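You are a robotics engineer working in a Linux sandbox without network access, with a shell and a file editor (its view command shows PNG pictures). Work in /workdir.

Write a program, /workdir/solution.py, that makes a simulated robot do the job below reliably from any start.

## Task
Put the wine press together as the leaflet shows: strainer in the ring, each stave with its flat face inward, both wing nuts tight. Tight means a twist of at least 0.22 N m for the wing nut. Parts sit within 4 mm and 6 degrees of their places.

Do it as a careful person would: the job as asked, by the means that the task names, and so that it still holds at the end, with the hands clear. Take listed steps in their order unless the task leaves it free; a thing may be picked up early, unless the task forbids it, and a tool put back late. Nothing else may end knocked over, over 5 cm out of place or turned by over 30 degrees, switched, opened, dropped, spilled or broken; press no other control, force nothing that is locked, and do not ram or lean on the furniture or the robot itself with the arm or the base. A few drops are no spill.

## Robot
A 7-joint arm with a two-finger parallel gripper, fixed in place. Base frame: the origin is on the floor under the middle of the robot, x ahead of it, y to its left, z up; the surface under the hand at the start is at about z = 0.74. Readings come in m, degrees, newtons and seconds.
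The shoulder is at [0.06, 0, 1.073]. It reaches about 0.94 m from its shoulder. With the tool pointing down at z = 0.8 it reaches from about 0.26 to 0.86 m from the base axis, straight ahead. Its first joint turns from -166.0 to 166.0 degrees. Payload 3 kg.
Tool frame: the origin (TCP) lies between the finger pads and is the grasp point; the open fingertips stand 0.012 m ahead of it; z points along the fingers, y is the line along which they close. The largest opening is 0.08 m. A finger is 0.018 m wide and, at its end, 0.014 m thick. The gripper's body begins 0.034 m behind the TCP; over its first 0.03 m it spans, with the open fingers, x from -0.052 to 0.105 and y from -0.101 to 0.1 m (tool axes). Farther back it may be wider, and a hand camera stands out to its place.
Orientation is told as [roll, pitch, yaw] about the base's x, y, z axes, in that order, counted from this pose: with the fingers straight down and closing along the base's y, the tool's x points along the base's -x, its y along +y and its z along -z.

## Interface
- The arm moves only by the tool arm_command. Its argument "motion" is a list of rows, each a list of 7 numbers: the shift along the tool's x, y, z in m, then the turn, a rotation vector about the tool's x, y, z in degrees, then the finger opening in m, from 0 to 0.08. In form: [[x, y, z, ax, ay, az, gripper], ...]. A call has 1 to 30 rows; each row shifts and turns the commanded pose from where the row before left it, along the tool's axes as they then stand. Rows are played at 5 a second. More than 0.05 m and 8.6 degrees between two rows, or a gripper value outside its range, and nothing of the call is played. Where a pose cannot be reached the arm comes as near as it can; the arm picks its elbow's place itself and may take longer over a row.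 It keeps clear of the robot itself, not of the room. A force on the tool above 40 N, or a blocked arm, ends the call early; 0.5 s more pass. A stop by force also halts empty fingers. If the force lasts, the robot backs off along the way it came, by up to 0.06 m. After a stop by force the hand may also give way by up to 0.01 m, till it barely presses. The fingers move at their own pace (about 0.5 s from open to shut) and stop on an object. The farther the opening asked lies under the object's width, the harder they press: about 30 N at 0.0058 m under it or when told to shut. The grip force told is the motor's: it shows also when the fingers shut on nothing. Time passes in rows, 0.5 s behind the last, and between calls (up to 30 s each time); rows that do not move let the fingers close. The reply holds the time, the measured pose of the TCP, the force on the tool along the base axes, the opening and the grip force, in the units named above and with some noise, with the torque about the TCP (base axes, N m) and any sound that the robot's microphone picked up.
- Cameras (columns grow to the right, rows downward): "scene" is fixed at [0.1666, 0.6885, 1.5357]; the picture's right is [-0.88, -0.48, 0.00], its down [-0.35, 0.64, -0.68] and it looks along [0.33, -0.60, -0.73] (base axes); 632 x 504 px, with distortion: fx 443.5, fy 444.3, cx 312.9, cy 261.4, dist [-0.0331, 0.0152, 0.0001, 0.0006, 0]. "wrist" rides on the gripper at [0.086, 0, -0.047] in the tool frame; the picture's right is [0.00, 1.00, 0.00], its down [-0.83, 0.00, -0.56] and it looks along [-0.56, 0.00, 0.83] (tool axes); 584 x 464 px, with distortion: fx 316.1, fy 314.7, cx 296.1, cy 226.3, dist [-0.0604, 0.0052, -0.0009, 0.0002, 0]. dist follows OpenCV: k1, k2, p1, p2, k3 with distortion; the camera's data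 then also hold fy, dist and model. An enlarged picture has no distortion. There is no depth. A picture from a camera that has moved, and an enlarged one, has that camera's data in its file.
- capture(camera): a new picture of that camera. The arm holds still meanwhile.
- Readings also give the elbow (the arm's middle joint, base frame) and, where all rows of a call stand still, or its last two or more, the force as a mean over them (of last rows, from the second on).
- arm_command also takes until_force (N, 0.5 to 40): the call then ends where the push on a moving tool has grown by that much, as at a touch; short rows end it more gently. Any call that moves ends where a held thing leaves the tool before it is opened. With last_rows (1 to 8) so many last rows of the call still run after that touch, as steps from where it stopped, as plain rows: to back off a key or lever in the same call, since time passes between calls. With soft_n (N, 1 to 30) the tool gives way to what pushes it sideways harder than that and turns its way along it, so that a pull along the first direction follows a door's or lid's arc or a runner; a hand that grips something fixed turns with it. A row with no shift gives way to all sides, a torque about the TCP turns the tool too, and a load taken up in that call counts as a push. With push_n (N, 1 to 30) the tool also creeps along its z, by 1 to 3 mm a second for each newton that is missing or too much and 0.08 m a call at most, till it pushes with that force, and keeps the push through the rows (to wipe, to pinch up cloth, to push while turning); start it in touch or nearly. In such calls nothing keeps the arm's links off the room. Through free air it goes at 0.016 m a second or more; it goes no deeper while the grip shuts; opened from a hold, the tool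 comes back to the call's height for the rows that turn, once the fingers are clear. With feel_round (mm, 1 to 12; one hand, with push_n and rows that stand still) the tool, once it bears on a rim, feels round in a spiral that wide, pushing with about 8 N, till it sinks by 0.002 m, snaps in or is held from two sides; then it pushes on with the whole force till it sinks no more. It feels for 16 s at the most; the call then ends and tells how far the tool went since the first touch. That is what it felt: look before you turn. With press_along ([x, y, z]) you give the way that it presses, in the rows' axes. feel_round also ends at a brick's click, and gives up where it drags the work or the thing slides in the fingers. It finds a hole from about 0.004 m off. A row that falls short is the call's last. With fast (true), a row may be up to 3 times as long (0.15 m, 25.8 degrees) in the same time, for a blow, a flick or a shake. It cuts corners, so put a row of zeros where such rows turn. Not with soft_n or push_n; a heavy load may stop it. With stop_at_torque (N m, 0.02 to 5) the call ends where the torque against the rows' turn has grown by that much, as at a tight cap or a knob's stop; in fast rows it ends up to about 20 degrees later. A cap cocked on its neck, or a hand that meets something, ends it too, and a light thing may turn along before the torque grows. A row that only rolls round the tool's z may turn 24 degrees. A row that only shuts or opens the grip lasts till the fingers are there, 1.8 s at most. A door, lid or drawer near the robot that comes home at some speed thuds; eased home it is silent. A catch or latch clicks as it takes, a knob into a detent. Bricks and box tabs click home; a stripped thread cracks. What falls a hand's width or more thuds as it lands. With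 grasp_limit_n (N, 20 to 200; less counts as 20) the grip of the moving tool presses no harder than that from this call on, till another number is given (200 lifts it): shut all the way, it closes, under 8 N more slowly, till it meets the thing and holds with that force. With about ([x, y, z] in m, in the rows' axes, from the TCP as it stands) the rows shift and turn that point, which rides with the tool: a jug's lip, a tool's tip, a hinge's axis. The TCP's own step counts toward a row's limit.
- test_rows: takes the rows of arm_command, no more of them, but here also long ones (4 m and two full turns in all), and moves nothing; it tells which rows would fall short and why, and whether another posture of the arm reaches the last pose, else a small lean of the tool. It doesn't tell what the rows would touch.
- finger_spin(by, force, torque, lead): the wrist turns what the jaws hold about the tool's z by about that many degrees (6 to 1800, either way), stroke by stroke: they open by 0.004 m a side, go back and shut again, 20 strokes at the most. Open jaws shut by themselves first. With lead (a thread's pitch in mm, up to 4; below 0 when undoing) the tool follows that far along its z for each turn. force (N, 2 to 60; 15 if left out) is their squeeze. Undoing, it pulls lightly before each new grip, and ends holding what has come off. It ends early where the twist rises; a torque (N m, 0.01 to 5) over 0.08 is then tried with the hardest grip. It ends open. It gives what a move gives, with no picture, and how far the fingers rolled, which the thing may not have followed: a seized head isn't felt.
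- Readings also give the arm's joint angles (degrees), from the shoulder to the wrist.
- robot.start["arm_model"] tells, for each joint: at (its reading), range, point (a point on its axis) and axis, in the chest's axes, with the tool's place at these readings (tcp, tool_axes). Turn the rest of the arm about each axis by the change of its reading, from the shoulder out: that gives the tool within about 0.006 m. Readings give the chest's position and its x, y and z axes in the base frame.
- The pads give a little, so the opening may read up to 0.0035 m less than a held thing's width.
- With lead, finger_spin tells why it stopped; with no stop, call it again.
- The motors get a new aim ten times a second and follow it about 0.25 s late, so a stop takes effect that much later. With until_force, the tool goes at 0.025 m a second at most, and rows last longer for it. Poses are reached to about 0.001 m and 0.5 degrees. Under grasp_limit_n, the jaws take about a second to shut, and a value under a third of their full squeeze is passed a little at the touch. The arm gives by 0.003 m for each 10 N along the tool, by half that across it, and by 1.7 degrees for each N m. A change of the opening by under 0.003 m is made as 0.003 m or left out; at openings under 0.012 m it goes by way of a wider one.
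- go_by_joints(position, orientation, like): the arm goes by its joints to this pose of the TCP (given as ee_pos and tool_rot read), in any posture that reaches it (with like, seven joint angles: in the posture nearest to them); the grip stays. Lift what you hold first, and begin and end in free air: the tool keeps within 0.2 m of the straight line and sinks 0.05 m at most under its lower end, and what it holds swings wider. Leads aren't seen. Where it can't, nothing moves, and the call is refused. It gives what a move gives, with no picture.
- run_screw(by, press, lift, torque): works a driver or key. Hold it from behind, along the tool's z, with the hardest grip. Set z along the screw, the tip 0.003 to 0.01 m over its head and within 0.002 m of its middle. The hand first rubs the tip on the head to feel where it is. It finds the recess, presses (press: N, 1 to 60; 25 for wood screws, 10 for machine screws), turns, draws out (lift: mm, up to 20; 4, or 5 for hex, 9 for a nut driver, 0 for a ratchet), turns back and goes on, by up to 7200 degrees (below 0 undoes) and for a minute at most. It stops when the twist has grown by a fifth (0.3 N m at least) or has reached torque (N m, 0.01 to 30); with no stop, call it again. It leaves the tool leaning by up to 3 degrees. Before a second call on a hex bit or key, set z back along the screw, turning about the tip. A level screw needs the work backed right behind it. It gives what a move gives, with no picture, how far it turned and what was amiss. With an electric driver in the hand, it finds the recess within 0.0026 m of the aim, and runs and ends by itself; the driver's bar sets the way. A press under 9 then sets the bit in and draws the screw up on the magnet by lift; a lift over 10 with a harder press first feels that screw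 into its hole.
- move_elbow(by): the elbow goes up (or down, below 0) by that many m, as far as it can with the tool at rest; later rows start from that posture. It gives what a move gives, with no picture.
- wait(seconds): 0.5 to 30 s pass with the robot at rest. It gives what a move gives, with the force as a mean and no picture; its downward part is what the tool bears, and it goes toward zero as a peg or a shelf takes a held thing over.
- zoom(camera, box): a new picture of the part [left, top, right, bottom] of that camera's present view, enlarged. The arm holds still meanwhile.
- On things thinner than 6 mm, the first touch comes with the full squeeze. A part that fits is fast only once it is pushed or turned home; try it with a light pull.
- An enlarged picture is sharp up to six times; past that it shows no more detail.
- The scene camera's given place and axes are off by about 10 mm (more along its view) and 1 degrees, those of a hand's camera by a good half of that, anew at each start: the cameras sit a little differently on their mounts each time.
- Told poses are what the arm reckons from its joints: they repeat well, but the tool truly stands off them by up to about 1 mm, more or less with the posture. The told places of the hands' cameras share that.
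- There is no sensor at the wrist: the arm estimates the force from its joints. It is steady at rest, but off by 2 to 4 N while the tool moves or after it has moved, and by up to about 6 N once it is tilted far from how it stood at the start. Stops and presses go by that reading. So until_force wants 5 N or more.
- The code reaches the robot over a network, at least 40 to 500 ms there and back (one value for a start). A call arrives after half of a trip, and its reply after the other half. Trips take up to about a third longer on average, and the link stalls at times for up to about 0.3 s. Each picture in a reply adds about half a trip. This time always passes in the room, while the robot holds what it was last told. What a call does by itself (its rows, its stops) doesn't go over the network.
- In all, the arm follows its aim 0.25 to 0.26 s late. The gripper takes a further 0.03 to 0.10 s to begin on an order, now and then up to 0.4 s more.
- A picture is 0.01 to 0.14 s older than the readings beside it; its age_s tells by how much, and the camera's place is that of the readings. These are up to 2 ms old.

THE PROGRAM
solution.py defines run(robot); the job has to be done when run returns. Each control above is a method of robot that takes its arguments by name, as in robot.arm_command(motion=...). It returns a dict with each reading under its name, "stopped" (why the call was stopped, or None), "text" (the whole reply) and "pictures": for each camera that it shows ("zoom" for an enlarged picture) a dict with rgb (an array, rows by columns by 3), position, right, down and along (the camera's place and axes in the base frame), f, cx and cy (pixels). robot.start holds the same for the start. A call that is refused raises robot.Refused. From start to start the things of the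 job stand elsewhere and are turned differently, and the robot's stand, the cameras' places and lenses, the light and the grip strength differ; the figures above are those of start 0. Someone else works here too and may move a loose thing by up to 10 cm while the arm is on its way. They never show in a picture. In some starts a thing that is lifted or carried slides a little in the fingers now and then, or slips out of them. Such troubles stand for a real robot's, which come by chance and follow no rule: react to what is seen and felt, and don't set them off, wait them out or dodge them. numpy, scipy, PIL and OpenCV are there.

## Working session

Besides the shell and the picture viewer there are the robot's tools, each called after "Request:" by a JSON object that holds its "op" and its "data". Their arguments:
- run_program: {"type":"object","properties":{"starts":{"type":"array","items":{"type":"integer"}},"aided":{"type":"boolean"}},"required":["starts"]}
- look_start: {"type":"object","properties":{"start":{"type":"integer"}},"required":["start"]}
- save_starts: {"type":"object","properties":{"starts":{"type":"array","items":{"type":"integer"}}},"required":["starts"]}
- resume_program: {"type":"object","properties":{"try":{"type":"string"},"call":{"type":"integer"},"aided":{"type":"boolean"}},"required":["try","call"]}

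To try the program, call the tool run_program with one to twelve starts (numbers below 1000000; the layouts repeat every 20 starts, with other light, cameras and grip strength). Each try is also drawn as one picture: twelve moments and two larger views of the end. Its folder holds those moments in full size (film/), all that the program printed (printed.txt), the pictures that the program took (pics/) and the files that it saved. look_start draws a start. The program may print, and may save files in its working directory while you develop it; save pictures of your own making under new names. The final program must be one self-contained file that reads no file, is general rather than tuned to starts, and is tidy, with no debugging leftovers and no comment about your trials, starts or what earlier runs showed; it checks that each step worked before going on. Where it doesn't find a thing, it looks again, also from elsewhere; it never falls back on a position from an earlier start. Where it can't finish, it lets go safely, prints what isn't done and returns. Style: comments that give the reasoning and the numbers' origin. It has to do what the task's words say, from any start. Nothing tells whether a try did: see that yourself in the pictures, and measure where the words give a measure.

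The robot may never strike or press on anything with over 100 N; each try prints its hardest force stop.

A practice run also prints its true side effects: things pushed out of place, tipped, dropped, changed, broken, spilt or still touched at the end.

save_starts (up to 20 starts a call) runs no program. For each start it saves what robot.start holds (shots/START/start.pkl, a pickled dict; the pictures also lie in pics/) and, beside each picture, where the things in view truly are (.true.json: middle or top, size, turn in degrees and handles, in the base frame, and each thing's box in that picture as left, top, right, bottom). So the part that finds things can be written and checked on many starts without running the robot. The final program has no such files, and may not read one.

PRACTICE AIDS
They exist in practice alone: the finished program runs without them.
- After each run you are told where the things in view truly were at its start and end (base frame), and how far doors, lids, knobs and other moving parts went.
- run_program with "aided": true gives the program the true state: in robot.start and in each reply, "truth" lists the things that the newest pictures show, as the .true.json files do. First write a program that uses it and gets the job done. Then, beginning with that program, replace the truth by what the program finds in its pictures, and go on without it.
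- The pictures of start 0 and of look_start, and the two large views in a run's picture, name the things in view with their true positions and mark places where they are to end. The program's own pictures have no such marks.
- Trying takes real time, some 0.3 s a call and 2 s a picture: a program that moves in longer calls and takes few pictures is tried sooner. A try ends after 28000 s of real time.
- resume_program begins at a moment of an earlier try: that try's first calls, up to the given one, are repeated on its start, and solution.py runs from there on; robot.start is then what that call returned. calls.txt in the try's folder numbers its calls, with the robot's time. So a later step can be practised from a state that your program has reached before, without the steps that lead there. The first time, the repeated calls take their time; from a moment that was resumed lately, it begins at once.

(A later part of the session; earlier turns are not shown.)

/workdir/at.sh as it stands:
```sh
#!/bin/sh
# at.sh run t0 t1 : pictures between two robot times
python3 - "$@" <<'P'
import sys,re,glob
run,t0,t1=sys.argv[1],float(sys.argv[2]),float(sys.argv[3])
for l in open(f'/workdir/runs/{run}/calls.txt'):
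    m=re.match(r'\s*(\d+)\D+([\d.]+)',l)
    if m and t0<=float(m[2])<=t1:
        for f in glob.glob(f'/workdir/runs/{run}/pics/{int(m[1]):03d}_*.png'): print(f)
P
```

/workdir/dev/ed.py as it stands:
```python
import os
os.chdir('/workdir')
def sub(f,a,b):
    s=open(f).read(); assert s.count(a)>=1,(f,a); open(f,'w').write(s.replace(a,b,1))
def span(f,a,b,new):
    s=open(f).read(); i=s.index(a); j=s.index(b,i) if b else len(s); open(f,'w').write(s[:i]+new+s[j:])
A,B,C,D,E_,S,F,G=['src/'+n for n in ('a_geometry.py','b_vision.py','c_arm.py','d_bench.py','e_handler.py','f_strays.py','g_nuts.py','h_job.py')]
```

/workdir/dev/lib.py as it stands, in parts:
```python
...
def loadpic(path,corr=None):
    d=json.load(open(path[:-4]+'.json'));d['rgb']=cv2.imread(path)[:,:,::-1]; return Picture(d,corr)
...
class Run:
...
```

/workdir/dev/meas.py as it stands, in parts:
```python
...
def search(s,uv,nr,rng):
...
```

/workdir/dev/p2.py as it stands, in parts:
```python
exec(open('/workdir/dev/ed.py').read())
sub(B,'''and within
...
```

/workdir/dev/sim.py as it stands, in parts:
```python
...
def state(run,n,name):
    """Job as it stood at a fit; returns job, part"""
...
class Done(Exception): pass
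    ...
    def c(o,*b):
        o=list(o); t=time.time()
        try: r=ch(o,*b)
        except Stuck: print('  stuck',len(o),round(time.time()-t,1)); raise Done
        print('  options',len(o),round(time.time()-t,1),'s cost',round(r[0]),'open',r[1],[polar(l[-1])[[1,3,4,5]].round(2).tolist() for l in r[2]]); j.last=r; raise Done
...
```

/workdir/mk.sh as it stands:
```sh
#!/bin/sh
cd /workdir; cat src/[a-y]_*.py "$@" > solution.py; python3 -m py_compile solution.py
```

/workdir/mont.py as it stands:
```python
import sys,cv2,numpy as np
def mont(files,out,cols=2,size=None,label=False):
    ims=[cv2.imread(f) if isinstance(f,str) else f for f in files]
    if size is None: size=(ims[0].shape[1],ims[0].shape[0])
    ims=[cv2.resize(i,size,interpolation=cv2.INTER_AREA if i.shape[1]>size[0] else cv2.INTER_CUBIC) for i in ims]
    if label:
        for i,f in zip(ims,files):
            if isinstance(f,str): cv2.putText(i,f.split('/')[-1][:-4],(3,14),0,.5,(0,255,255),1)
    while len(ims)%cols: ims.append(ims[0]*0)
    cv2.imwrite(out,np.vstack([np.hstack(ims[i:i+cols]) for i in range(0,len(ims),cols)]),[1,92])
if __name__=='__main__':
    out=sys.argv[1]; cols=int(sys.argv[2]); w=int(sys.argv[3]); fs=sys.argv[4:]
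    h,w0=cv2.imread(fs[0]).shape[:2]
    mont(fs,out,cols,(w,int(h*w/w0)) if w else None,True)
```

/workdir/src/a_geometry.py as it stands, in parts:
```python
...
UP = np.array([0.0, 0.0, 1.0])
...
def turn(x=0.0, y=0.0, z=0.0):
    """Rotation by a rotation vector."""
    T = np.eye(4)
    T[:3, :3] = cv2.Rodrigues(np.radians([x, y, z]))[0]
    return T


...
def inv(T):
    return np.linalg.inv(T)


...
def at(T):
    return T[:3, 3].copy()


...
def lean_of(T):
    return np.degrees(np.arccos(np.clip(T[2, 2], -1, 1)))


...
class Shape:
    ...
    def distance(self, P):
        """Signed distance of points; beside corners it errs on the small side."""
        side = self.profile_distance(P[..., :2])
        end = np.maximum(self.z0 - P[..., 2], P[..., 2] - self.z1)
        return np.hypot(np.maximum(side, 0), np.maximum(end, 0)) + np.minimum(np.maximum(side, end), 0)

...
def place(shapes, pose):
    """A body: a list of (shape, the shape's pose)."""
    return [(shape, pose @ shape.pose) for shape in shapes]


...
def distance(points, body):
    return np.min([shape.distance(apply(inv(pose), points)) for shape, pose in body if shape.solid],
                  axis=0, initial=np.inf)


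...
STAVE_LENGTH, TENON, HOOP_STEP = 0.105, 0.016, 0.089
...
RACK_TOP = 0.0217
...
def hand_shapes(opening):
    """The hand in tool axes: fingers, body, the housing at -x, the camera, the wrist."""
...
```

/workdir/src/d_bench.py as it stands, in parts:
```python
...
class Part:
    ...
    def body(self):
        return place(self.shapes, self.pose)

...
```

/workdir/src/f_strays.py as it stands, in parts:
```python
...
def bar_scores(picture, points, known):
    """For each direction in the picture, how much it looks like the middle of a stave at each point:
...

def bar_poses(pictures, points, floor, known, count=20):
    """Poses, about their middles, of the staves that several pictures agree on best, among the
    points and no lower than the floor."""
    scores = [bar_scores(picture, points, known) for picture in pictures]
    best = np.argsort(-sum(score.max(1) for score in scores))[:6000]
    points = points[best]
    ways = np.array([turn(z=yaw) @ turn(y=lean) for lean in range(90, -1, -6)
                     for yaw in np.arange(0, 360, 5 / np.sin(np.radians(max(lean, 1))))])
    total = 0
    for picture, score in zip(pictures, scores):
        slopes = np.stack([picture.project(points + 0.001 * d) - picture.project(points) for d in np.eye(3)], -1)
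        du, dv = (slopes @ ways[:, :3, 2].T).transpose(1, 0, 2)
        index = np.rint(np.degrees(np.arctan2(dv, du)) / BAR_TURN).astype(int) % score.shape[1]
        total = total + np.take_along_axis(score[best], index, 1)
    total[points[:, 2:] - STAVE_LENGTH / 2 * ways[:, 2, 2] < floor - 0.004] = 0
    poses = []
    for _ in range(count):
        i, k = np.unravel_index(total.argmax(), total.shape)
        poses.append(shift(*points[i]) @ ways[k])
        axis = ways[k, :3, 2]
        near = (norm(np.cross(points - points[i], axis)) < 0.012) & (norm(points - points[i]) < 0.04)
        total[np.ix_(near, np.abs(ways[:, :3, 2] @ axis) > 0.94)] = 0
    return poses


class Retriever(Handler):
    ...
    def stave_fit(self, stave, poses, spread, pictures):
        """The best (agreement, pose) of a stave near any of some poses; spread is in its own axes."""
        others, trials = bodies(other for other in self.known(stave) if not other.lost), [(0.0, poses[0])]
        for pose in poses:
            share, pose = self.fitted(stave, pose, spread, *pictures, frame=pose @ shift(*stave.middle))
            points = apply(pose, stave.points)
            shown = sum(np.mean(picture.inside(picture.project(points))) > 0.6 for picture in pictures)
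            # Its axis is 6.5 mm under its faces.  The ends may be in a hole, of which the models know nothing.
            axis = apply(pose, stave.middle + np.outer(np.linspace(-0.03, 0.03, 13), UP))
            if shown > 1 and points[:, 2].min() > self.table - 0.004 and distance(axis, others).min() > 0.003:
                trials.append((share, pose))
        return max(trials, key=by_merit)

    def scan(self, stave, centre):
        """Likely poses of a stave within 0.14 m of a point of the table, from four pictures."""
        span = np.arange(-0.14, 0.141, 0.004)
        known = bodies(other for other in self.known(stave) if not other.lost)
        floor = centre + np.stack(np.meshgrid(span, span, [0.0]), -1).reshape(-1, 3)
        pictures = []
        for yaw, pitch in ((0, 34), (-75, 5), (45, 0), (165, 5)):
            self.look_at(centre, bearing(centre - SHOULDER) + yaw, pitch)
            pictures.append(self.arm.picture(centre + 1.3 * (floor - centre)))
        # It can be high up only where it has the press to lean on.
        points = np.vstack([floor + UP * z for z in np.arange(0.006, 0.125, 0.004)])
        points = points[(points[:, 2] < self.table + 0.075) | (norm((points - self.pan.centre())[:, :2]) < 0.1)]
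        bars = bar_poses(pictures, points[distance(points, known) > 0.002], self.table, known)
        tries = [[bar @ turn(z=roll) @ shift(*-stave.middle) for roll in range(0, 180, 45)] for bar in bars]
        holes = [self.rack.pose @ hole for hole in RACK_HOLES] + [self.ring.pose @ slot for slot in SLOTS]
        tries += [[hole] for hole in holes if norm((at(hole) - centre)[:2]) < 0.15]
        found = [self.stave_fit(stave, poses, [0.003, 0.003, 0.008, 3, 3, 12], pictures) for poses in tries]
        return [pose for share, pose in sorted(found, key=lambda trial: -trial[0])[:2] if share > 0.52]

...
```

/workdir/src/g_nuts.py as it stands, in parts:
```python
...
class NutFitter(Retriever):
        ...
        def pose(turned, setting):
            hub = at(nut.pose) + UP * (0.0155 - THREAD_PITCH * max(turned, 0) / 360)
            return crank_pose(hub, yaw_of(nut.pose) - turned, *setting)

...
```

View /workdir/v/a.jpg

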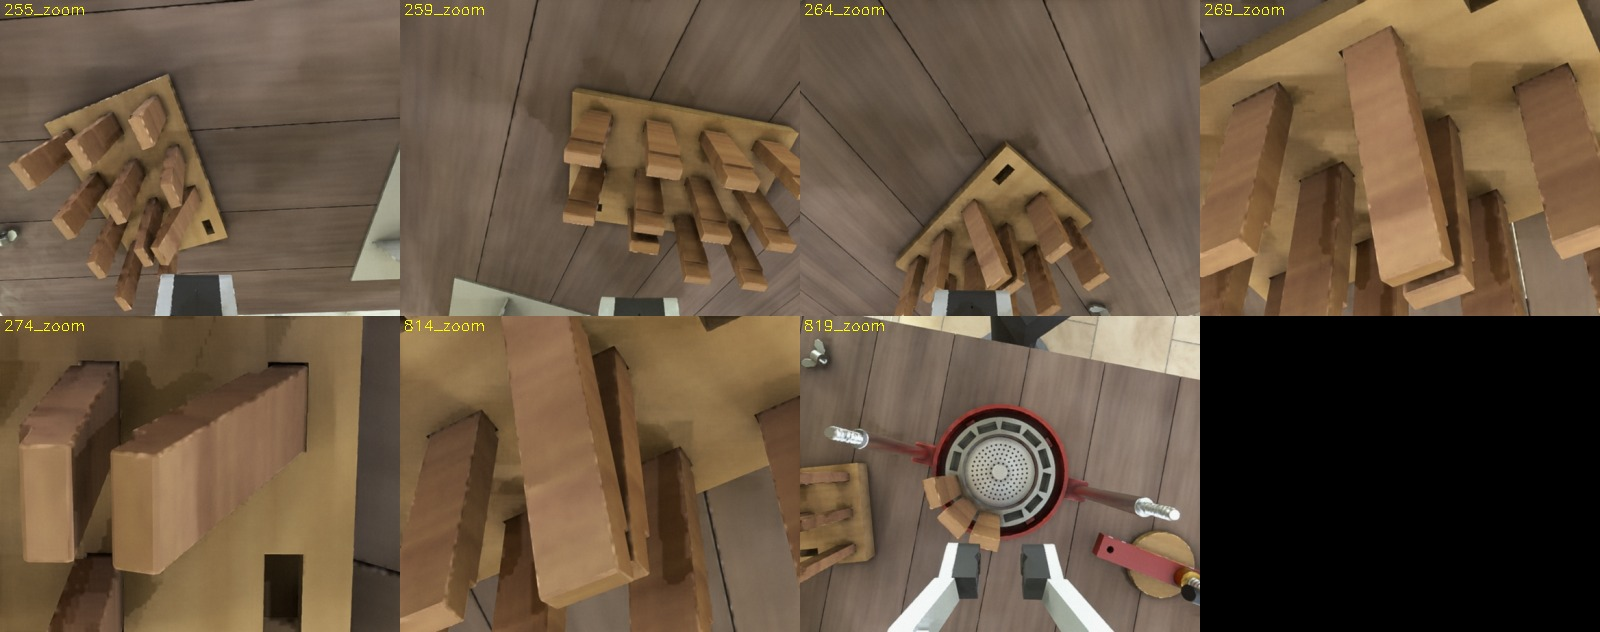

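```bash
cd /workdir; awk '$1>735 && $1<1800' runs/036_start13/log.txt | grep -v -E "fit +pic|choose|review|UNTWIST|feel False|fit [0-9]+_(pan|rack|ring|crossbar)|HELD|let_go|bring|inspect|set_in|grip" | awk '!/fit [0-9]+_stave/ || ($6>0.58 && $NF+0>8)' | uniq | cut -c1-170 | head -90; python3 mont.py v/a.jpg 4 400 $(./at.sh 036_start13 735 900)
```

```text
 738.0 take stave 15s 
 740.7   STOP 44 {} | p [0.5777 0.2103 1.0392] pol [-40.   0.   0.] F [-1.0, 1.3, 1.3] T [-0.22, -0.07, 0.1] w 0.0 stopped in row 9: the held thing left the tool; th
 740.7   SOUND ['heard: thud']
 742.7 recover  1s 
 742.7 ===== stave 8 1
 762.9   fit 227_stave pic 139  0.87 [-7.9 -3.2 -8.7][2.2 4.7 2.2] [[0.6627 0.2335 0.7539] yaw -69.3 lean 88.7]
 762.9 scan stave 35s 
 808.3 scan stave 47s 
 860.4 scan stave 52s 
 899.9 identify stave 23s False
 922.6 identify stave 15s False
 937.4 identify stave 11s False
 967.6 identify stave 15s False
 991.3 identify stave 14s False
1014.8 identify stave 14s False
1043.9 identify stave 17s False
1065.4 identify stave 12s False
1095.6 identify stave 17s False
1126.6 identify stave 15s False
1150.3 identify stave 15s False
1174.0 identify stave 16s False
1204.4 identify stave 14s False
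1228.3 identify stave 15s False
1259.2 identify stave 18s False
1288.5 identify stave 14s False
1312.2 identify stave 13s False
1343.5 identify stave 16s False
1349.9 !! find the stave is nowhere to be seen
1353.0 recover  1s 
1353.0 ===== stave 8 2
1374.4 take stave 14s 
1407.4 ===== stave 9 0
1433.1 take stave 17s 
1451.3   feel True left [ -0.3   0.8 -17.3] | p [0.256  0.421  0.8921] pol [37.  0.  1.] F [-0.6, 1.3, 1.9] T [0.0, -0.25, 0.15] w 0.0126 stopped in row 2: the force on t
1469.1 ===== stave 10 0
1487.4 take stave 14s 
1507.7   feel True left [ 0.4  0.  -1.9] | p [0.27   0.3944 0.8769] pol [71.  0.  1.] F [0.3, 0.8, 2.0] T [-0.06, 0.01, -0.06] w 0.0126 stopped in row 1: the force on the
1514.6 ===== stave 11 0
1533.2 take stave 14s 
1558.0 ===== stave 12 0
1582.5 scan stave 40s 
1620.8 identify stave 21s True
1620.8 find stave 61s 
1639.4 take stave 14s 
1657.9   feel True left [ -0.8  -0.1 -16.7] | p [0.3278 0.3778 0.8926] pol [139.  -1.   0.] F [-0.4, 1.5, 1.5] T [0.01, -0.16, 0.1] w 0.0126 stopped in row 3: the force o
1674.2 ===== hoop 0
1680.6   fit 336_hoop pic 275  0.89 [-1.4  9.5 -0.4][0. 0. 0.] [[-0.1192  0.6857  0.7403] yaw 0.0 lean 0.0]
1684.1   fit 337_hoop pic 277  0.87 [ 0.1  0.5 -0.3][0. 0. 0.] [[-0.1191  0.6862  0.74  ] yaw 0.0 lean 0.0]
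1689.4   fit 338_hoop pic 278  0.91 [-0.3 -0.4 -0.1][0. 0. 0.] [[-0.1194  0.6858  0.74  ] yaw 0.0 lean 0.0]
1697.0 take hoop 17s 
1717.8   fit 344_hoop pic 285  0.96 [ 0.6  0.1 -0.1][0.1 0.  0. ] [[0.3131 0.4348 0.8788] yaw -46.4 lean 0.2]
1717.8   fit 345_hoop pic 285  0.96 [ 0.6  0.1 -6.1][ 0.1 -0.   0. ] [[0.3132 0.4348 0.8789] yaw -46.4 lean 0.2]
1717.8 ===== laying out a wing nut 0
1722.3   fit 346_wingnut pic 286  0.42 [ 9.8  1.  -0.5][-2.6  2.  14.7] [[0.652  0.4631 0.7542] yaw -24.7 lean 115.2]
1722.3   fit 347_wingnut pic 286  0.48 [ 1.4  0.4 -0.5][-2.9 -0.8  8.9] [[0.6528 0.4625 0.7542] yaw -24.5 lean 115.1]
1722.3   fit 348_wingnut pic 286  0.95 [-1.6  0.8  0.1][ 0.2  5.1 -0.6] [[0.6535 0.4634 0.7504] yaw -23.6 lean 90.2]
1722.3   fit 349_wingnut pic 286  0.96 [-1.5  0.7  0.1][  1.4   4.9 -10.6] [[0.6536 0.4633 0.7504] yaw -23.7 lean 90.2]
1722.3   fit 350_wingnut pic 286  0.96 [-1.6  0.8  0.1][-0.7  4.9 14.7] [[0.6536 0.4634 0.7504] yaw -23.8 lean 90.3]
1722.3   fit 351_wingnut pic 286  0.23 [-7.5 -4.4  0. ][0.  0.  1.6] [[0.6339 0.4516 0.7407] yaw -161.4 lean 0.0]
1722.3   fit 352_wingnut pic 286  0.22 [ 4.7 -3.   0. ][0.  0.  4.9] [[0.6647 0.4429 0.7407] yaw -59.6 lean 0.0]
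1722.3   fit 353_wingnut pic 286  0.18 [13.2 -2.   0. ][0.4 3.8 3. ] [[0.6391 0.4496 0.7548] yaw 172.1 lean 118.3]
1722.3   fit 354_wingnut pic 286  0.18 [-1.3  5.3  0.1][ 0.4 -8.7  2.6] [[0.6206 0.4608 0.7504] yaw 134.5 lean 90.6]
1722.3   fit 355_wingnut pic 286  0.15 [-0.8  4.2  0.3][-0.6 -6.8 -3.3] [[0.6211 0.4597 0.7505] yaw 136.2 lean 91.3]
1722.3   fit 356_wingnut pic 286  0.22 [ 5.9 -3.9  0. ][-1.4  5.1  3.2] [[0.6278 0.4516 0.7503] yaw 148.5 lean 90.0]
1722.3   fit 357_wingnut pic 286  0.23 [ 4.7 -1.6 -0. ][ 0.1 11.5  1.8] [[0.6206 0.4448 0.7502] yaw 83.1 lean 89.9]
1722.3   fit 358_wingnut pic 286  0.2 [ 4.8 -2.2  0.1][ 3.8 12.6 -6.5] [[0.6208 0.4442 0.7503] yaw 84.7 lean 90.4]
1722.3   fit 359_wingnut pic 286  0.25 [7.9 4.2 0. ][ 0.4 -1.   4.9] [[0.6238 0.4506 0.7503] yaw 70.6 lean 90.1]
1722.3 identify wing nut 4s True
1722.3 find wing nut 4s 
1733.6   fit 360_wingnut pic 288  0.8 [-0.4 -0.2  0. ][ 0.8  0.3 -0.2] [[0.6532 0.4632 0.7504] yaw -23.3 lean 91.1]
1733.6   fit 361_wingnut pic 288  0.8 [-0.4 -0.2  0. ][  0.2  -0.6 -15. ] [[0.6532 0.4632 0.7504] yaw -24.3 lean 90.6]
1733.6   fit 362_wingnut pic 288  0.77 [-0.6 -0.1  0.1][ 0.7  0.8 17.1] [[0.6531 0.4632 0.7504] yaw -23.0 lean 91.1]
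1739.3   fit 363_wingnut pic 289  0.71 [-0.2  0.1 -0.5][-0.3  0.9 -0. ] [[0.653  0.4632 0.7499] yaw -23.3 lean 90.3]
1739.3   fit 364_wingnut pic 289  0.77 [-0.   0.2 -0.5][  0.3   0.1 -17.5] [[0.6532 0.4633 0.7499] yaw -24.1 lean 90.8]
1739.3   fit 365_wingnut pic 289  0.73 [-0.2  0.1 -0.5][-0.4  0.9 17.9] [[0.653  0.4633 0.7499] yaw -23.3 lean 90.3]
1747.8 take wing nut 19s 
1753.8   STOP 24 {} | p [0.0222 0.5123 0.9725] pol [ 26. -22.  45.] F [-0.6, 2.0, 1.0] T [0.0, -0.25, 0.04] w 0.0 stopped in row 24: the held thing left the tool; t
1753.8   SOUND ['heard: thud']
1753.8 !! set_down the arm did not get to its aim (stopped in row 24: the held thing left the tool; the commanded pose is now the measured one)
1753.8 !! lay_out the arm did not get to its aim (stopped in row 24: the held thing left the tool; the commanded pose is now the measured one)
1755.8 recover  1s 
1755.8 ===== laying out a wing nut 1
1758.7   fit 366_wingnut pic 290  0.08 [ 8.6 -4.1  0. ][0. 1. 2.] [[0.0301 0.5099 0.7455] yaw 32.1 lean 27.8]
1758.7 identify wing nut 2s False
1768.9   fit 367_wingnut pic 292  0.84 [-1.5 -2.4 -0.3][-1.2 -0.7 -0.4] [[-0.0218  0.6226  0.7544] yaw 169.6 lean 116.8]
1768.9   fit 368_wingnut pic 292  0.84 [-0.  -2.4 -0.3][-1.2 -0.7 -0.3] [[-0.0218  0.6226  0.7544] yaw 169.6 lean 116.8]
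1768.9   fit 369_wingnut pic 292  0.42 [-0.3  3.3 -0.2][-0.7  2.8  4.8] [[-0.0224  0.6254  0.7501] yaw 172.9 lean 89.2]
1768.9   fit 370_wingnut pic 292  0.39 [-0.8  3.4 -0.2][ -0.3   2.  -10.3] [[-0.0228  0.6254  0.7501] yaw 172.0 lean 89.3]
1768.9   fit 371_wingnut pic 292  0.38 [ 0.8  3.2 -0.2][ 0.1 -5.9 12.5] [[-0.0213  0.6253  0.75  ] yaw 164.2 lean 88.9]
1768.9   fit 372_wingnut pic 292  0.21 [-4.5 -1.3  0. ][ 0.   0.  10.9] [[-0.0344  0.6346  0.7407] yaw 136.2 lean 0.0]
```

View /workdir/v/a.jpg

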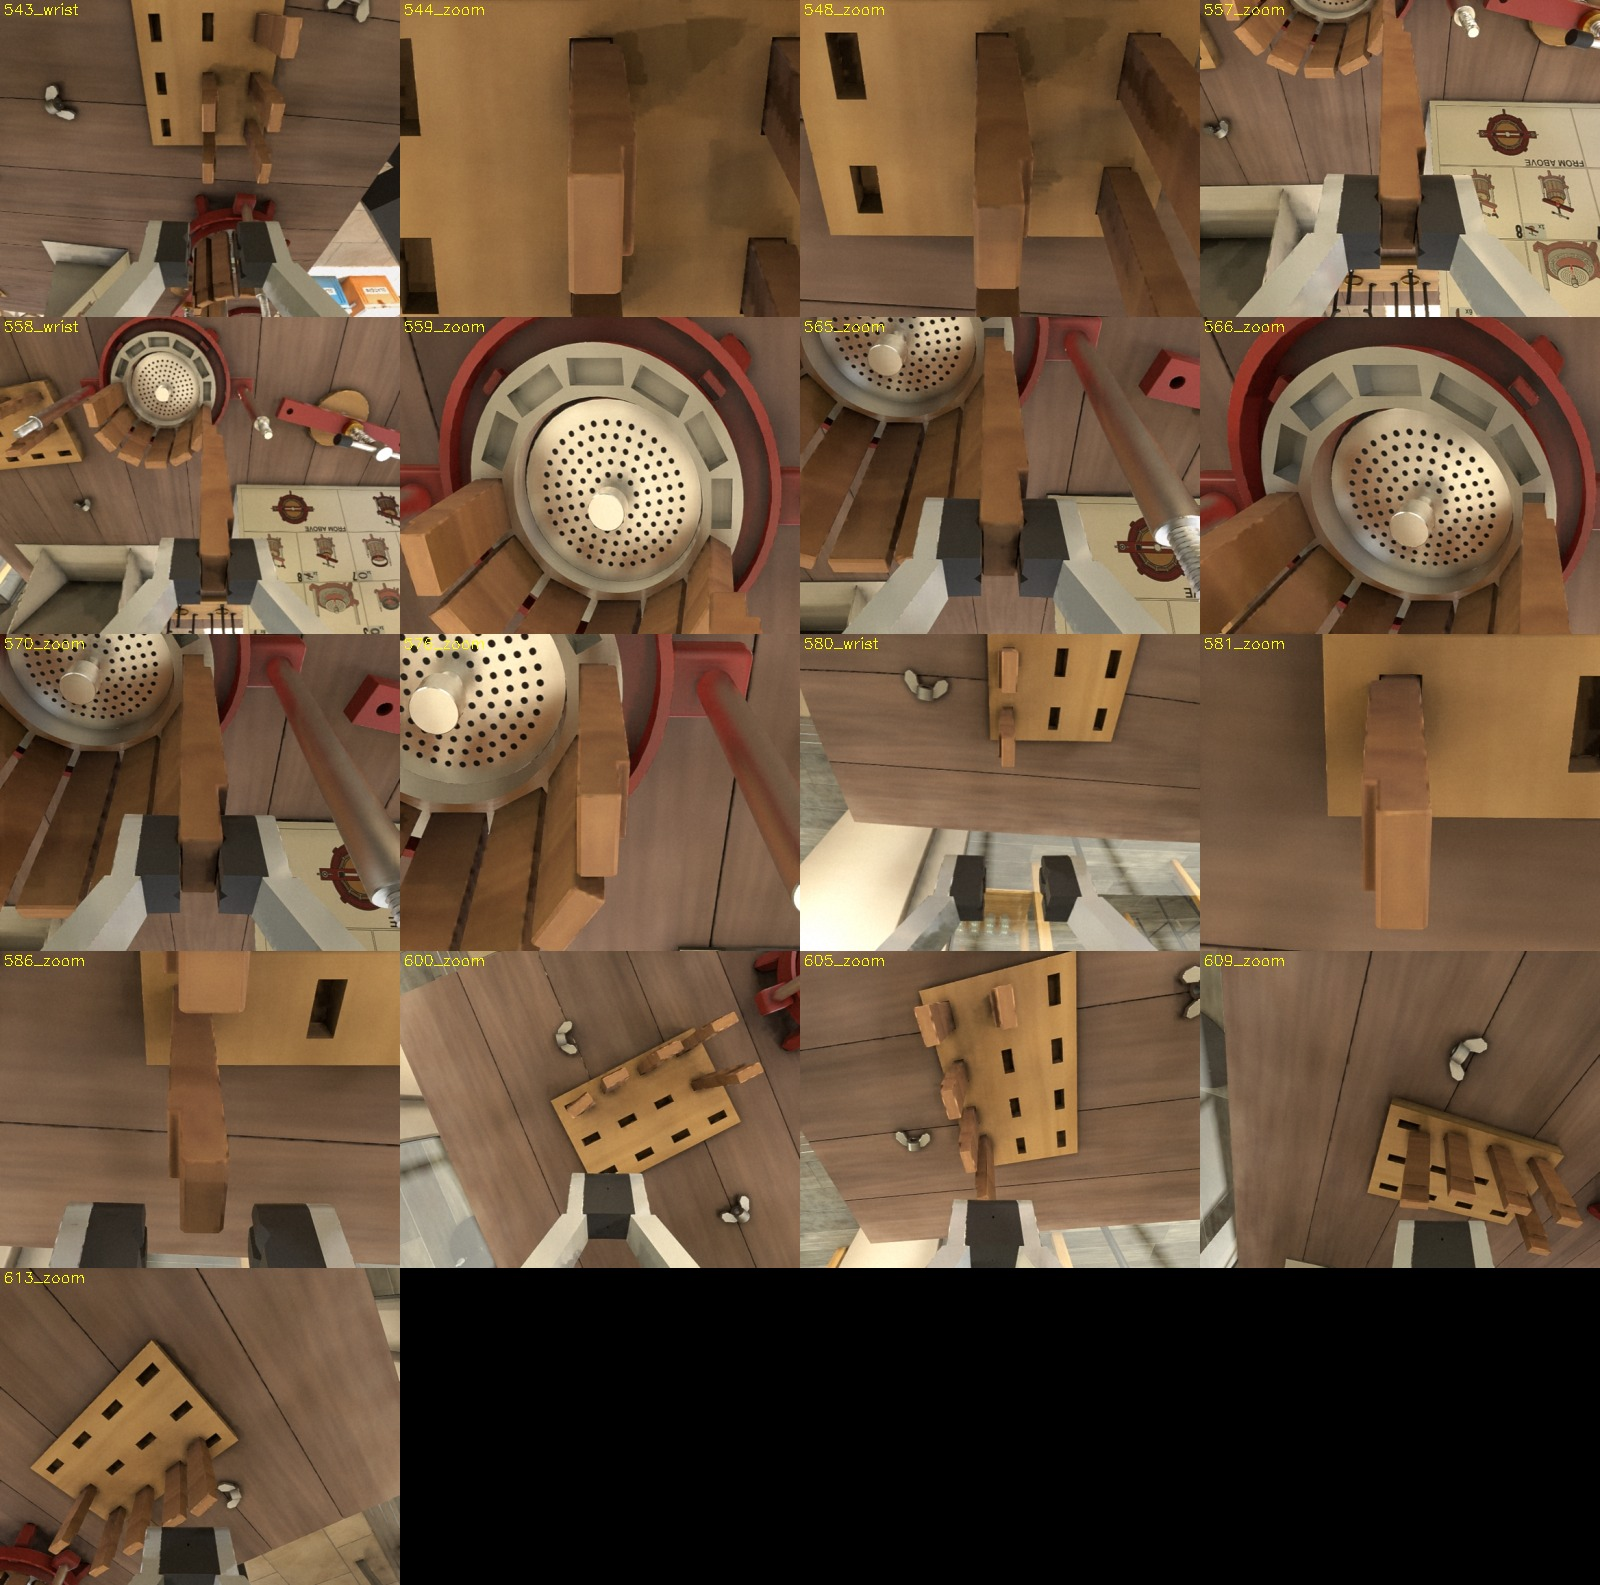

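```bash
cd /workdir; awk '($1>715 && $1<765) || ($1>1557 && $1<1640)' runs/036_start13/log.txt | grep -v -E "fit +pic .* 0\.[0-4]|choose" | cut -c1-170; R=runs/036_start13; python3 mont.py v/a.jpg 3 580 $R/227_stave.jpg $R/pics/600_zoom.png $R/pics/605_zoom.png $R/pics/609_zoom.png $R/pics/613_zoom.png; sed -n 595,615p $R/calls.txt
```

```text
 715.3   grip 0.016 0.2 | p [0.2719 0.4753 0.9089] pol [-23.  -0.  -1.] F [0.1, 0.4, 2.1] T [0.01, 0.02, -0.04] w 0.0163 
 716.6 let_go  5s 
 718.7   fit 223_stave pic 135  0.96 [0.1 0.2 0.2][-0.4  0.3 -0.8] [[0.2737 0.4765 0.7902] yaw 132.1 lean 0.5]
 718.7   fit 224_stave pic 135  0.97 [ 0.   0.2 -5.5][-0.4  0.3 -0.8] [[0.2736 0.4765 0.7905] yaw 132.1 lean 0.5]
 718.7 inspect stave 2s (array([-0.0004,  0.0001,  0.0005]), np.float64(0.9090524170636872))
 718.7 ===== stave 8 0
 724.4 review  1s True
 724.4   fit 225_stave pic 137  0.97 [ 0.4 -1.2 -0.3][0.2 0.1 0. ] [[0.5964 0.1786 0.7463] yaw -130.7 lean 0.2]
 729.4   feel False left [-0.5 -0.4  0.1] | p [0.5955 0.1781 0.8682] pol [-59.  -0.  -0.] F [-1.0, 1.5, 1.7] T [-0.07, -0.29, -0.04] w 0.0214 
 730.4   fit 226_stave pic 138  0.8 [-0.2  0.2 -0.5][-0.5 -0.  -0.2] [[0.5961 0.1788 0.7458] yaw -130.9 lean 0.3]
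 734.5   feel False left [-0.5 -0.5 -0.3] | p [0.596  0.1778 0.8331] pol [-59.   0.   0.] F [0.3, 1.5, 2.5] T [0.03, -0.03, 0.1] w 0.0214 
 736.7   grip 0.0 25.2 | p [0.5959 0.1778 0.833 ] pol [-59.   0.   0.] F [0.1, 1.2, 2.6] T [0.06, -0.04, 0.11] w 0.0127 
 738.0 take stave 15s 
 740.7   STOP 44 {} | p [0.5777 0.2103 1.0392] pol [-40.   0.   0.] F [-1.0, 1.3, 1.3] T [-0.22, -0.07, 0.1] w 0.0 stopped in row 9: the held thing left the tool; th
 740.7   SOUND ['heard: thud']
 740.7 !! bring the arm did not get to its aim (stopped in row 9: the held thing left the tool; the commanded pose is now the measured one)
 740.7 !! set_in the arm did not get to its aim (stopped in row 9: the held thing left the tool; the commanded pose is now the measured one)
 742.7 recover  1s 
 742.7 ===== stave 8 1
 762.9   fit 227_stave pic 139  0.87 [-7.9 -3.2 -8.7][2.2 4.7 2.2] [[0.6627 0.2335 0.7539] yaw -69.3 lean 88.7]
 762.9   fit 228_stave pic 139  0.74 [-2.5 -3.6 -1. ][0.2 2.1 1.1] [[0.551  0.2127 0.7455] yaw 50.4 lean 2.1]
 762.9   fit 229_stave pic 139  0.75 [-2.3 -4.8 -1.1][-0.4  2.5 -0.7] [[0.5088 0.2481 0.7454] yaw 48.6 lean 2.5]
 762.9   fit 230_stave pic 139  0.69 [-2.4 -3.7 -1. ][ 0.1  2.  -0.1] [[0.4663 0.2858 0.7455] yaw 49.1 lean 2.0]
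 762.9   fit 231_stave pic 139  0.67 [-3.3 -4.  -1. ][0.3 2.3 0.3] [[0.4993 0.3249 0.7456] yaw 49.5 lean 2.3]
 762.9 scan stave 35s 
1558.0   fit 303_stave pic 253  0.94 [-1.  -0.1 -0.5][-0.7 -0.1  0. ] [[0.2953 0.3801 0.7894] yaw -106.7 lean 0.7]
1558.0   fit 304_stave pic 253  0.94 [-1.  -0.1 -6.4][-0.7 -0.1  0. ] [[0.2954 0.3801 0.7895] yaw -106.7 lean 0.7]
1558.0 inspect stave 2s (array([-0.0004, -0.0002, -0.0005]), np.float64(0.6660900627204849))
1558.0 ===== stave 12 0
1582.5   fit 305_stave pic 254  0.66 [ 1.8  0.7 -2.6][-0.2  0.2 13.7] [[0.5906 0.1955 0.7595] yaw 58.7 lean 0.3]
1582.5   fit 306_stave pic 254  0.62 [-1.5 -2.3 -2.2][  0.5   2.5 -30.2] [[0.5884 0.1921 0.7599] yaw 59.8 lean 2.5]
1582.5 scan stave 40s 
1620.8   fit 307_stave pic 258  0.64 [-2.7 -3.7  0.5][0.1 2.5 1.8] [[0.5879 0.1919 0.76  ] yaw 60.4 lean 2.7]
1620.8   fit 308_stave pic 258  0.78 [-0.4  0.4  0.6][-0.2  0.1  1.7] [[0.5902 0.196  0.7601] yaw -119.7 lean 0.1]
1620.8   fit 309_stave pic 258  0.77 [0. 0. 0.][-0.  0.  0.] [[0.5902 0.196  0.7601] yaw -119.7 lean 0.1]
1620.8   fit 310_stave pic 258  0.63 [-2.4 -4.  -0. ][0.  2.5 0.2] [[0.5878 0.1919 0.7601] yaw 60.5 lean 2.7]
1620.8 identify stave 21s True
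1620.8 identify stave 21s True
1620.8 find stave 61s 
1625.9   fit 311_rack pic 261  0.94 [ 1.4 -0.2 -0.6][ 0.   0.  -0.2] [[0.5677 0.2738 0.7399] yaw 49.1 lean 0.0]
1625.9 review  1s True
1625.9   fit 312_stave pic 262  0.93 [-0.1  0.7 -0.3][-0.1  0.2 -0.1] [[0.5901 0.1966 0.7599] yaw -119.8 lean 0.1]
1630.9   feel False left [-0.2 -0.2 -0.4] | p [0.5897 0.1952 0.8826] pol [130.  -0.   0.] F [-1.0, 0.4, 2.9] T [-0.07, -0.35, 0.2] w 0.0194 
1631.9   fit 313_stave pic 263  0.92 [-0.5  0.5 -0.3][-0.2  0.2  0. ] [[0.5898 0.1965 0.7599] yaw -119.6 lean 0.2]
1636.0   feel False left [-0.3 -0.1 -0.6] | p [0.5898 0.195  0.8478] pol [130.  -0.   0.] F [0.0, 0.3, 0.8] T [-0.09, -0.12, 0.1] w 0.0194 
1638.1   grip 0.0 25.5 | p [0.5897 0.1949 0.8477] pol [130.  -0.   0.] F [-0.1, 0.2, 0.8] T [-0.1, -0.11, 0.11] w 0.0126 
1639.4 take stave 14s 
595 850.0 s arm_command
596 852.4 s go_by_joints
597 853.7 s arm_command
598 854.7 s arm_command
599 854.9 s zoom
600 855.2 s test_rows
601 859.3 s arm_command
602 860.4 s arm_command
603 860.5 s zoom
604 883.1 s test_rows
605 884.8 s arm_command
606 885.8 s arm_command
607 886.0 s zoom
608 886.2 s test_rows
609 888.7 s arm_command
610 889.8 s arm_command
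611 890.0 s zoom
612 890.3 s test_rows
613 897.1 s arm_command
614 897.9 s arm_command
615 898.8 s arm_command
```

View /workdir/v/a.jpg

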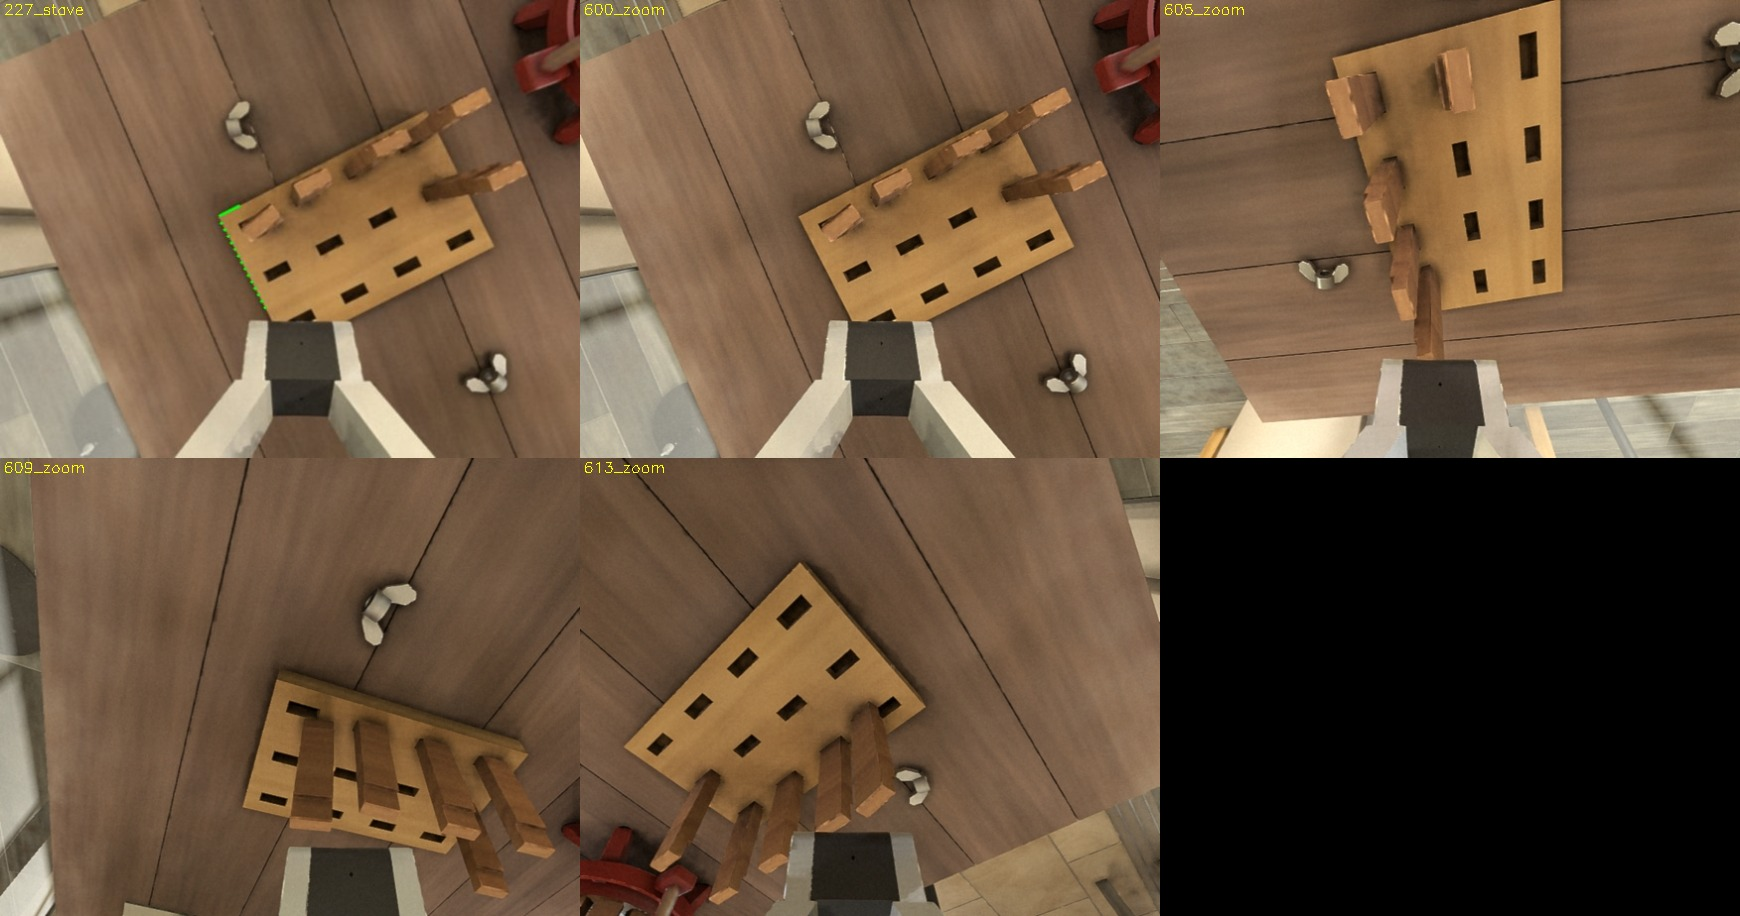

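```bash
cd /workdir; grep -l -E "scan|bar_poses" dev/*.py; cat dev/t24.py; grep -n "scan stave" runs/03[3-6]*/log.txt | cut -c1-100
```

```text
dev/dbg.py
dev/t10.py
dev/t11.py
from sim import *
import io, contextlib as cl
j,p=state('034_start15',249,'wing nut')
for s in j.studs: s.carrier=j.pan
for q in j.known():
    if norm((q.centre()-j.pan.centre())[:2])<.125 and q is not j.pan: q.carrier=j.pan
    elif q is not j.pan: q.pose=None
j.fixtures=[]
def opts(nut,raises,back,leans):
    for half, lean, way, raise_ in itertools.product((0, 180), leans, range(0, 360, 30),raises):
        hand = turn(*lean * heading(way)) @ hand_down([0, 0, 0], yaw_of(nut.pose) + half - 90 + 32 + 0.4 * lean)
        tool = shift(*at(nut.pose) + (0.016+raise_) * UP) @ hand @ shift(z=-0.004)
        yield (0.2 * lean+3000*raise_, 0.054, [[tool @ shift(z=-back), tool]],raise_)
P0=j.pan.pose
for r,d in eval(sys.argv[1]):
    stud=j.studs[0]; b=40
    pose=level((SHOULDER+r*heading(b))*[1,1,0]+[0,0,j.table],b+d)@shift(-POST_X)
    if apply(inv(j.pan.pose),at(p.pose))[0]<0: pose=pose@turn(z=180)
    j.put(j.pan,pose)
    row=[]
    for yaw in range(0,180,15):
        p.pose=level(at(p.pose),yaw+b)
        try: x=j.choose(opts(p,(0,.004,.008),.03,range(0,48,8)),p); row.append(f'{x[3]*1e3:.0f}/{norm(polar(x[2][0][1])[4:]):.0f}')
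        except Stuck: row.append('-')
    print(r,d,round(polar(p.pose)[1],3),row,flush=True)
runs/034_start15/log.txt:455: 641.3 scan stave 35s 
runs/034_start2/log.txt:186: 275.4 scan stave 34s 
runs/035_start8/log.txt:220: 258.0 scan stave 35s 
runs/035_start8/log.txt:687:1049.3 scan stave 38s 
runs/035_start8/log.txt:694:1093.9 scan stave 46s 
runs/035_start8/log.txt:727:1158.7 scan stave 37s 
runs/035_start8/log.txt:919:1718.2 scan stave 34s 
runs/035_start8/log.txt:925:1760.9 scan stave 40s 
runs/035_start8/log.txt:949:1802.8 scan stave 40s 
runs/035_start8/log.txt:1130:2326.6 scan stave 33s 
runs/035_start8/log.txt:1138:2368.6 scan stave 41s 
runs/035_start8/log.txt:1185:2468.9 scan stave 32s 
runs/036_start11/log.txt:236: 285.4 scan stave 38s 
runs/036_start11/log.txt:273: 360.6 scan stave 37s 
runs/036_start11/log.txt:292: 404.8 scan stave 48s 
runs/036_start11/log.txt:300: 449.6 scan stave 46s 
runs/036_start11/log.txt:575:1042.7 scan stave 35s 
runs/036_start11/log.txt:603:1119.5 scan stave 38s 
runs/036_start11/log.txt:883:1581.9 scan stave 38s 
runs/036_start11/log.txt:912:1656.5 scan stave 38s 
runs/036_start13/log.txt:216: 265.9 scan stave 35s 
runs/036_start13/log.txt:426: 635.8 scan stave 35s 
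runs/036_start13/log.txt:494: 762.9 scan stave 35s 
runs/036_start13/log.txt:503: 808.3 scan stave 47s 
runs/036_start13/log.txt:527: 860.4 scan stave 52s 
runs/036_start13/log.txt:833:1582.5 scan stave 40s 
runs/036_start15/log.txt:489: 674.0 scan stave 34s 
```

```bash
cd /workdir; python3 - <<'P'
exec(open('dev/ed.py').read())
sub(S,'''def bar_poses(pictures, points, floor, known, count=20):
    """Poses, about their middles, of the staves that several pictures agree on best, among the
    points and no lower than the floor."""
    scores = [bar_scores(picture, points, known) for picture in pictures]
    best = np.argsort(-sum(score.max(1) for score in scores))[:6000]
    points = points[best]
    ways = np.array([turn(z=yaw) @ turn(y=lean) for lean in range(90, -1, -6)
                     for yaw in np.arange(0, 360, 5 / np.sin(np.radians(max(lean, 1))))])
''','''def bar_poses(pictures, points, leans, floor, known, count):
    """Poses, about their middles, of the staves that several pictures agree on best, among the
    points and leans and no lower than the floor."""
    scores = [bar_scores(picture, points, known) for picture in pictures]
    best = np.argsort(-sum(score.max(1) for score in scores))[:6000]
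    points = points[best]
    ways = np.array([turn(z=yaw) @ turn(y=lean) for lean in leans
                     for yaw in np.arange(0, 360, 5 / np.sin(np.radians(max(lean, 0.5))))])
''')
sub(S,'''        bars = bar_poses(pictures, points[distance(points, known) > 0.002], self.table, known)
''','''        # One that has landed on its end shows little of its length, so those have a list of their own.
        upright = floor + UP * (STAVE_LENGTH / 2 + RACK_TOP * (distance(floor + 0.01 * UP, self.rack.body()) < 0))[:, None]
        bars = [bar for middles, leans, count in ((points, range(90, 0, -6), 20), (upright, [0], 6))
                for bar in bar_poses(pictures, middles[distance(middles, known) > 0.002], leans, self.table, known, count)]
''')
sub(S,'''            if shown > 1 and points[:, 2].min() > self.table - 0.004 and distance(axis, others).min() > 0.003:''',
'''            gaps = distance(axis, others) + 0.15 * np.maximum(axis[:, 2] - self.table - 0.035, 0)
            if shown > 1 and points[:, 2].min() > self.table - 0.004 and gaps.min() > 0.003:''')
sub(S,'''            # Its axis is 6.5 mm under its faces.  The ends may be in a hole, of which the models know nothing.
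''','''            # Its axis is 6.5 mm under its faces.  The ends may be in a hole, of which the models know nothing,
            # and another stave that it leans on gives way by up to 10 mm at the top.
''')
P
cd dev; cat > t43.py <<'P'
from sim import *
import re
def scan_at(run,t):
    L=open(glob.glob(f'/workdir/runs/{run}*')[0]+'/log.txt').read().split('\n')
    i=next(i for i,l in enumerate(L) if l.strip().startswith(f'{t} scan'))
    n=int(re.search(r'pic (\d+)',L[i-1])[1])
    R=Run(run); j,part=state(run,n,'stave'); part.lost=True
    f=[f for f in R.fits if f[0]==n][-1]
    pics=[loadpic(R.files[n-1+k],f[4]) for k in range(4)]
    for p in pics:
        tool=p.told@inv(j.arm.mount); p.screen=place(hand_shapes(f[6])[:4],tool)
    A=sum(np.eye(3)-np.outer(*[p.pose[:3,2]]*2) for p in pics)
    j.look_at=lambda *a:None; it=iter(pics); j.arm.picture=lambda *a:next(it)
    p=pics[0]; ray=p.pose[:3,:3]@np.r_[(p.size/2-p.centre)/p.focal,1]; c=p.eye+ray*(j.table-p.eye[2])/ray[2]
    sf=j.stave_fit; res=[]
    def g(*a):
        r=sf(*a); res.append(r); return r
    j.stave_fit=g
    t0=time.time(); r=j.scan(part,c)
    print(run,t,round(time.time()-t0),'s centre',c.round(3))
    for k,(s,T) in sorted(enumerate(res),key=lambda x:-x[1][0])[:3]: print('    ',k,round(s,2),at(T).round(4),round(lean_of(T)),flush=True)
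for a in sys.argv[1:]: scan_at(*a.split(':'))
P
(python3 t43.py 036_start13:762.9 036_start13:265.9 036_start13:1582.5 034_start2:275.4 035_start8:258.0 > /tmp/a.txt 2>&1 &) ; python3 t43.py 036_start11:360.6 036_start11:285.4 036_start11:1042.7 036_start15:674.0 034_start15:641.3; sleep 20; cat /tmp/a.txt
```

```text
036_start11 360.6 44 s centre [0.648 0.305 0.74 ]
     4 0.8 [0.662  0.2798 0.7612] 20
     5 0.47 [0.6779 0.3049 0.772 ] 87
     25 0.45 [0.6645 0.2301 0.7577] 2
036_start11 285.4 46 s centre [0.646 0.304 0.74 ]
     7 0.82 [0.672  0.2964 0.7556] 20
     4 0.48 [0.6465 0.3207 0.7673] 90
     23 0.47 [0.6719 0.2319 0.7444] 1
036_start11 1042.7 42 s centre [0.619 0.262 0.74 ]
     0 0.67 [0.6622 0.2802 0.7612] 20
     4 0.6 [0.6538 0.2683 0.75  ] 17
     31 0.59 [0.6442 0.2466 0.7455] 3
036_start15 674.0 45 s centre [0.612 0.318 0.74 ]
     0 0.87 [0.7583 0.2371 0.7726] 90
     2 0.87 [0.7584 0.2372 0.7725] 90
     35 0.53 [0.5743 0.3943 0.784 ] 2
034_start15 641.3 44 s centre [0.657 0.345 0.74 ]
     2 0.9 [0.7808 0.2923 0.7677] 90
     0 0.9 [0.6766 0.306  0.7675] 90
     18 0.48 [0.6479 0.4036 0.7805] 66
036_start13 762.9 43 s centre [0.589 0.215 0.74 ]
     21 0.64 [0.5901 0.1953 0.7595] 0
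     15 0.47 [0.5953 0.0438 0.7485] 91
     0 0.47 [0.6215 0.0696 0.7474] 89
036_start13 265.9 45 s centre [0.645 0.275 0.74 ]
     21 0.72 [0.6599 0.2539 0.7459] 3
     32 0.71 [0.6599 0.2538 0.746 ] 3
     15 0.53 [0.5615 0.2798 0.7457] 3
036_start13 1582.5 42 s centre [0.59  0.214 0.74 ]
     20 0.63 [0.5883 0.1916 0.76  ] 3
     11 0.46 [0.6597 0.1074 0.7456] 87
     2 0.45 [0.6078 0.0564 0.7486] 90
034_start2 275.4 47 s centre [0.709 0.184 0.74 ]
     34 0.69 [0.7709 0.1569 0.7462] 2
     0 0.69 [0.7706 0.1568 0.7463] 2
     20 0.68 [0.7714 0.1573 0.7462] 2
035_start8 258.0 45 s centre [0.676 0.295 0.739]
     5 0.88 [0.7361 0.2857 0.7568] 31
     24 0.54 [0.6853 0.2313 0.7634] 0
     6 0.53 [0.6922 0.3258 0.779 ] 90
```

```bash
cd /workdir; ./mk.sh; awk 'length>120{print FILENAME": "FNR": "length": "$0}' src/*.py; python3 -m pyflakes solution.py 2>&1 | head; python3 - <<'P'
import ast,re,collections
s=open('/workdir/solution.py').read(); t=ast.parse(s)
names=collections.Counter(re.findall(r'[A-Za-z_]\w*',s))
defs=set()
for n in ast.walk(t):
    if isinstance(n,(ast.FunctionDef,ast.ClassDef)): defs.add(n.name)
    if isinstance(n,ast.Name) and isinstance(n.ctx,ast.Store): defs.add(n.id)
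    if isinstance(n,ast.Attribute) and isinstance(n.ctx,ast.Store): defs.add(n.attr)
print([d for d in defs if names[d]==1])
for f in ast.walk(t):
    if isinstance(f,ast.FunctionDef):
        st={n.id for n in ast.walk(f) if isinstance(n,ast.Name) and isinstance(n.ctx,ast.Store)}|{a.arg for a in f.args.args}
        ld={n.id for n in ast.walk(f) if isinstance(n,ast.Name) and isinstance(n.ctx,ast.Load)}
        u=st-ld-{'_','self'}
        if u: print(f.name,u)
P
```

```text
src/e_handler.py: 375: 122:         tips = [hand_down(point, yaw, pitch) @ shift(z=-FINGERTIP) for yaw in range(0, 360, 15) for pitch in (0, 10, -10)]
src/f_strays.py: 91: 123:         upright = floor + UP * (STAVE_LENGTH / 2 + RACK_TOP * (distance(floor + 0.01 * UP, self.rack.body()) < 0))[:, None]
src/f_strays.py: 93: 123:                 for bar in bar_poses(pictures, middles[distance(middles, known) > 0.002], leans, self.table, known, count)]
src/g_nuts.py: 111: 123:             share, pose = max((self.fitted(nut, shift(z=lift) @ nut.pose @ turn(z=more), [0.001] * 3 + [0, 0, 12], picture)
src/h_job.py: 95: 121:                          key=lambda stave: (stave.attempts, stave.carrier is not None, -norm(stave.centre() - SHOULDER)))
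python3.13: No module named pyflakes
[]
outline {'eye'}
```

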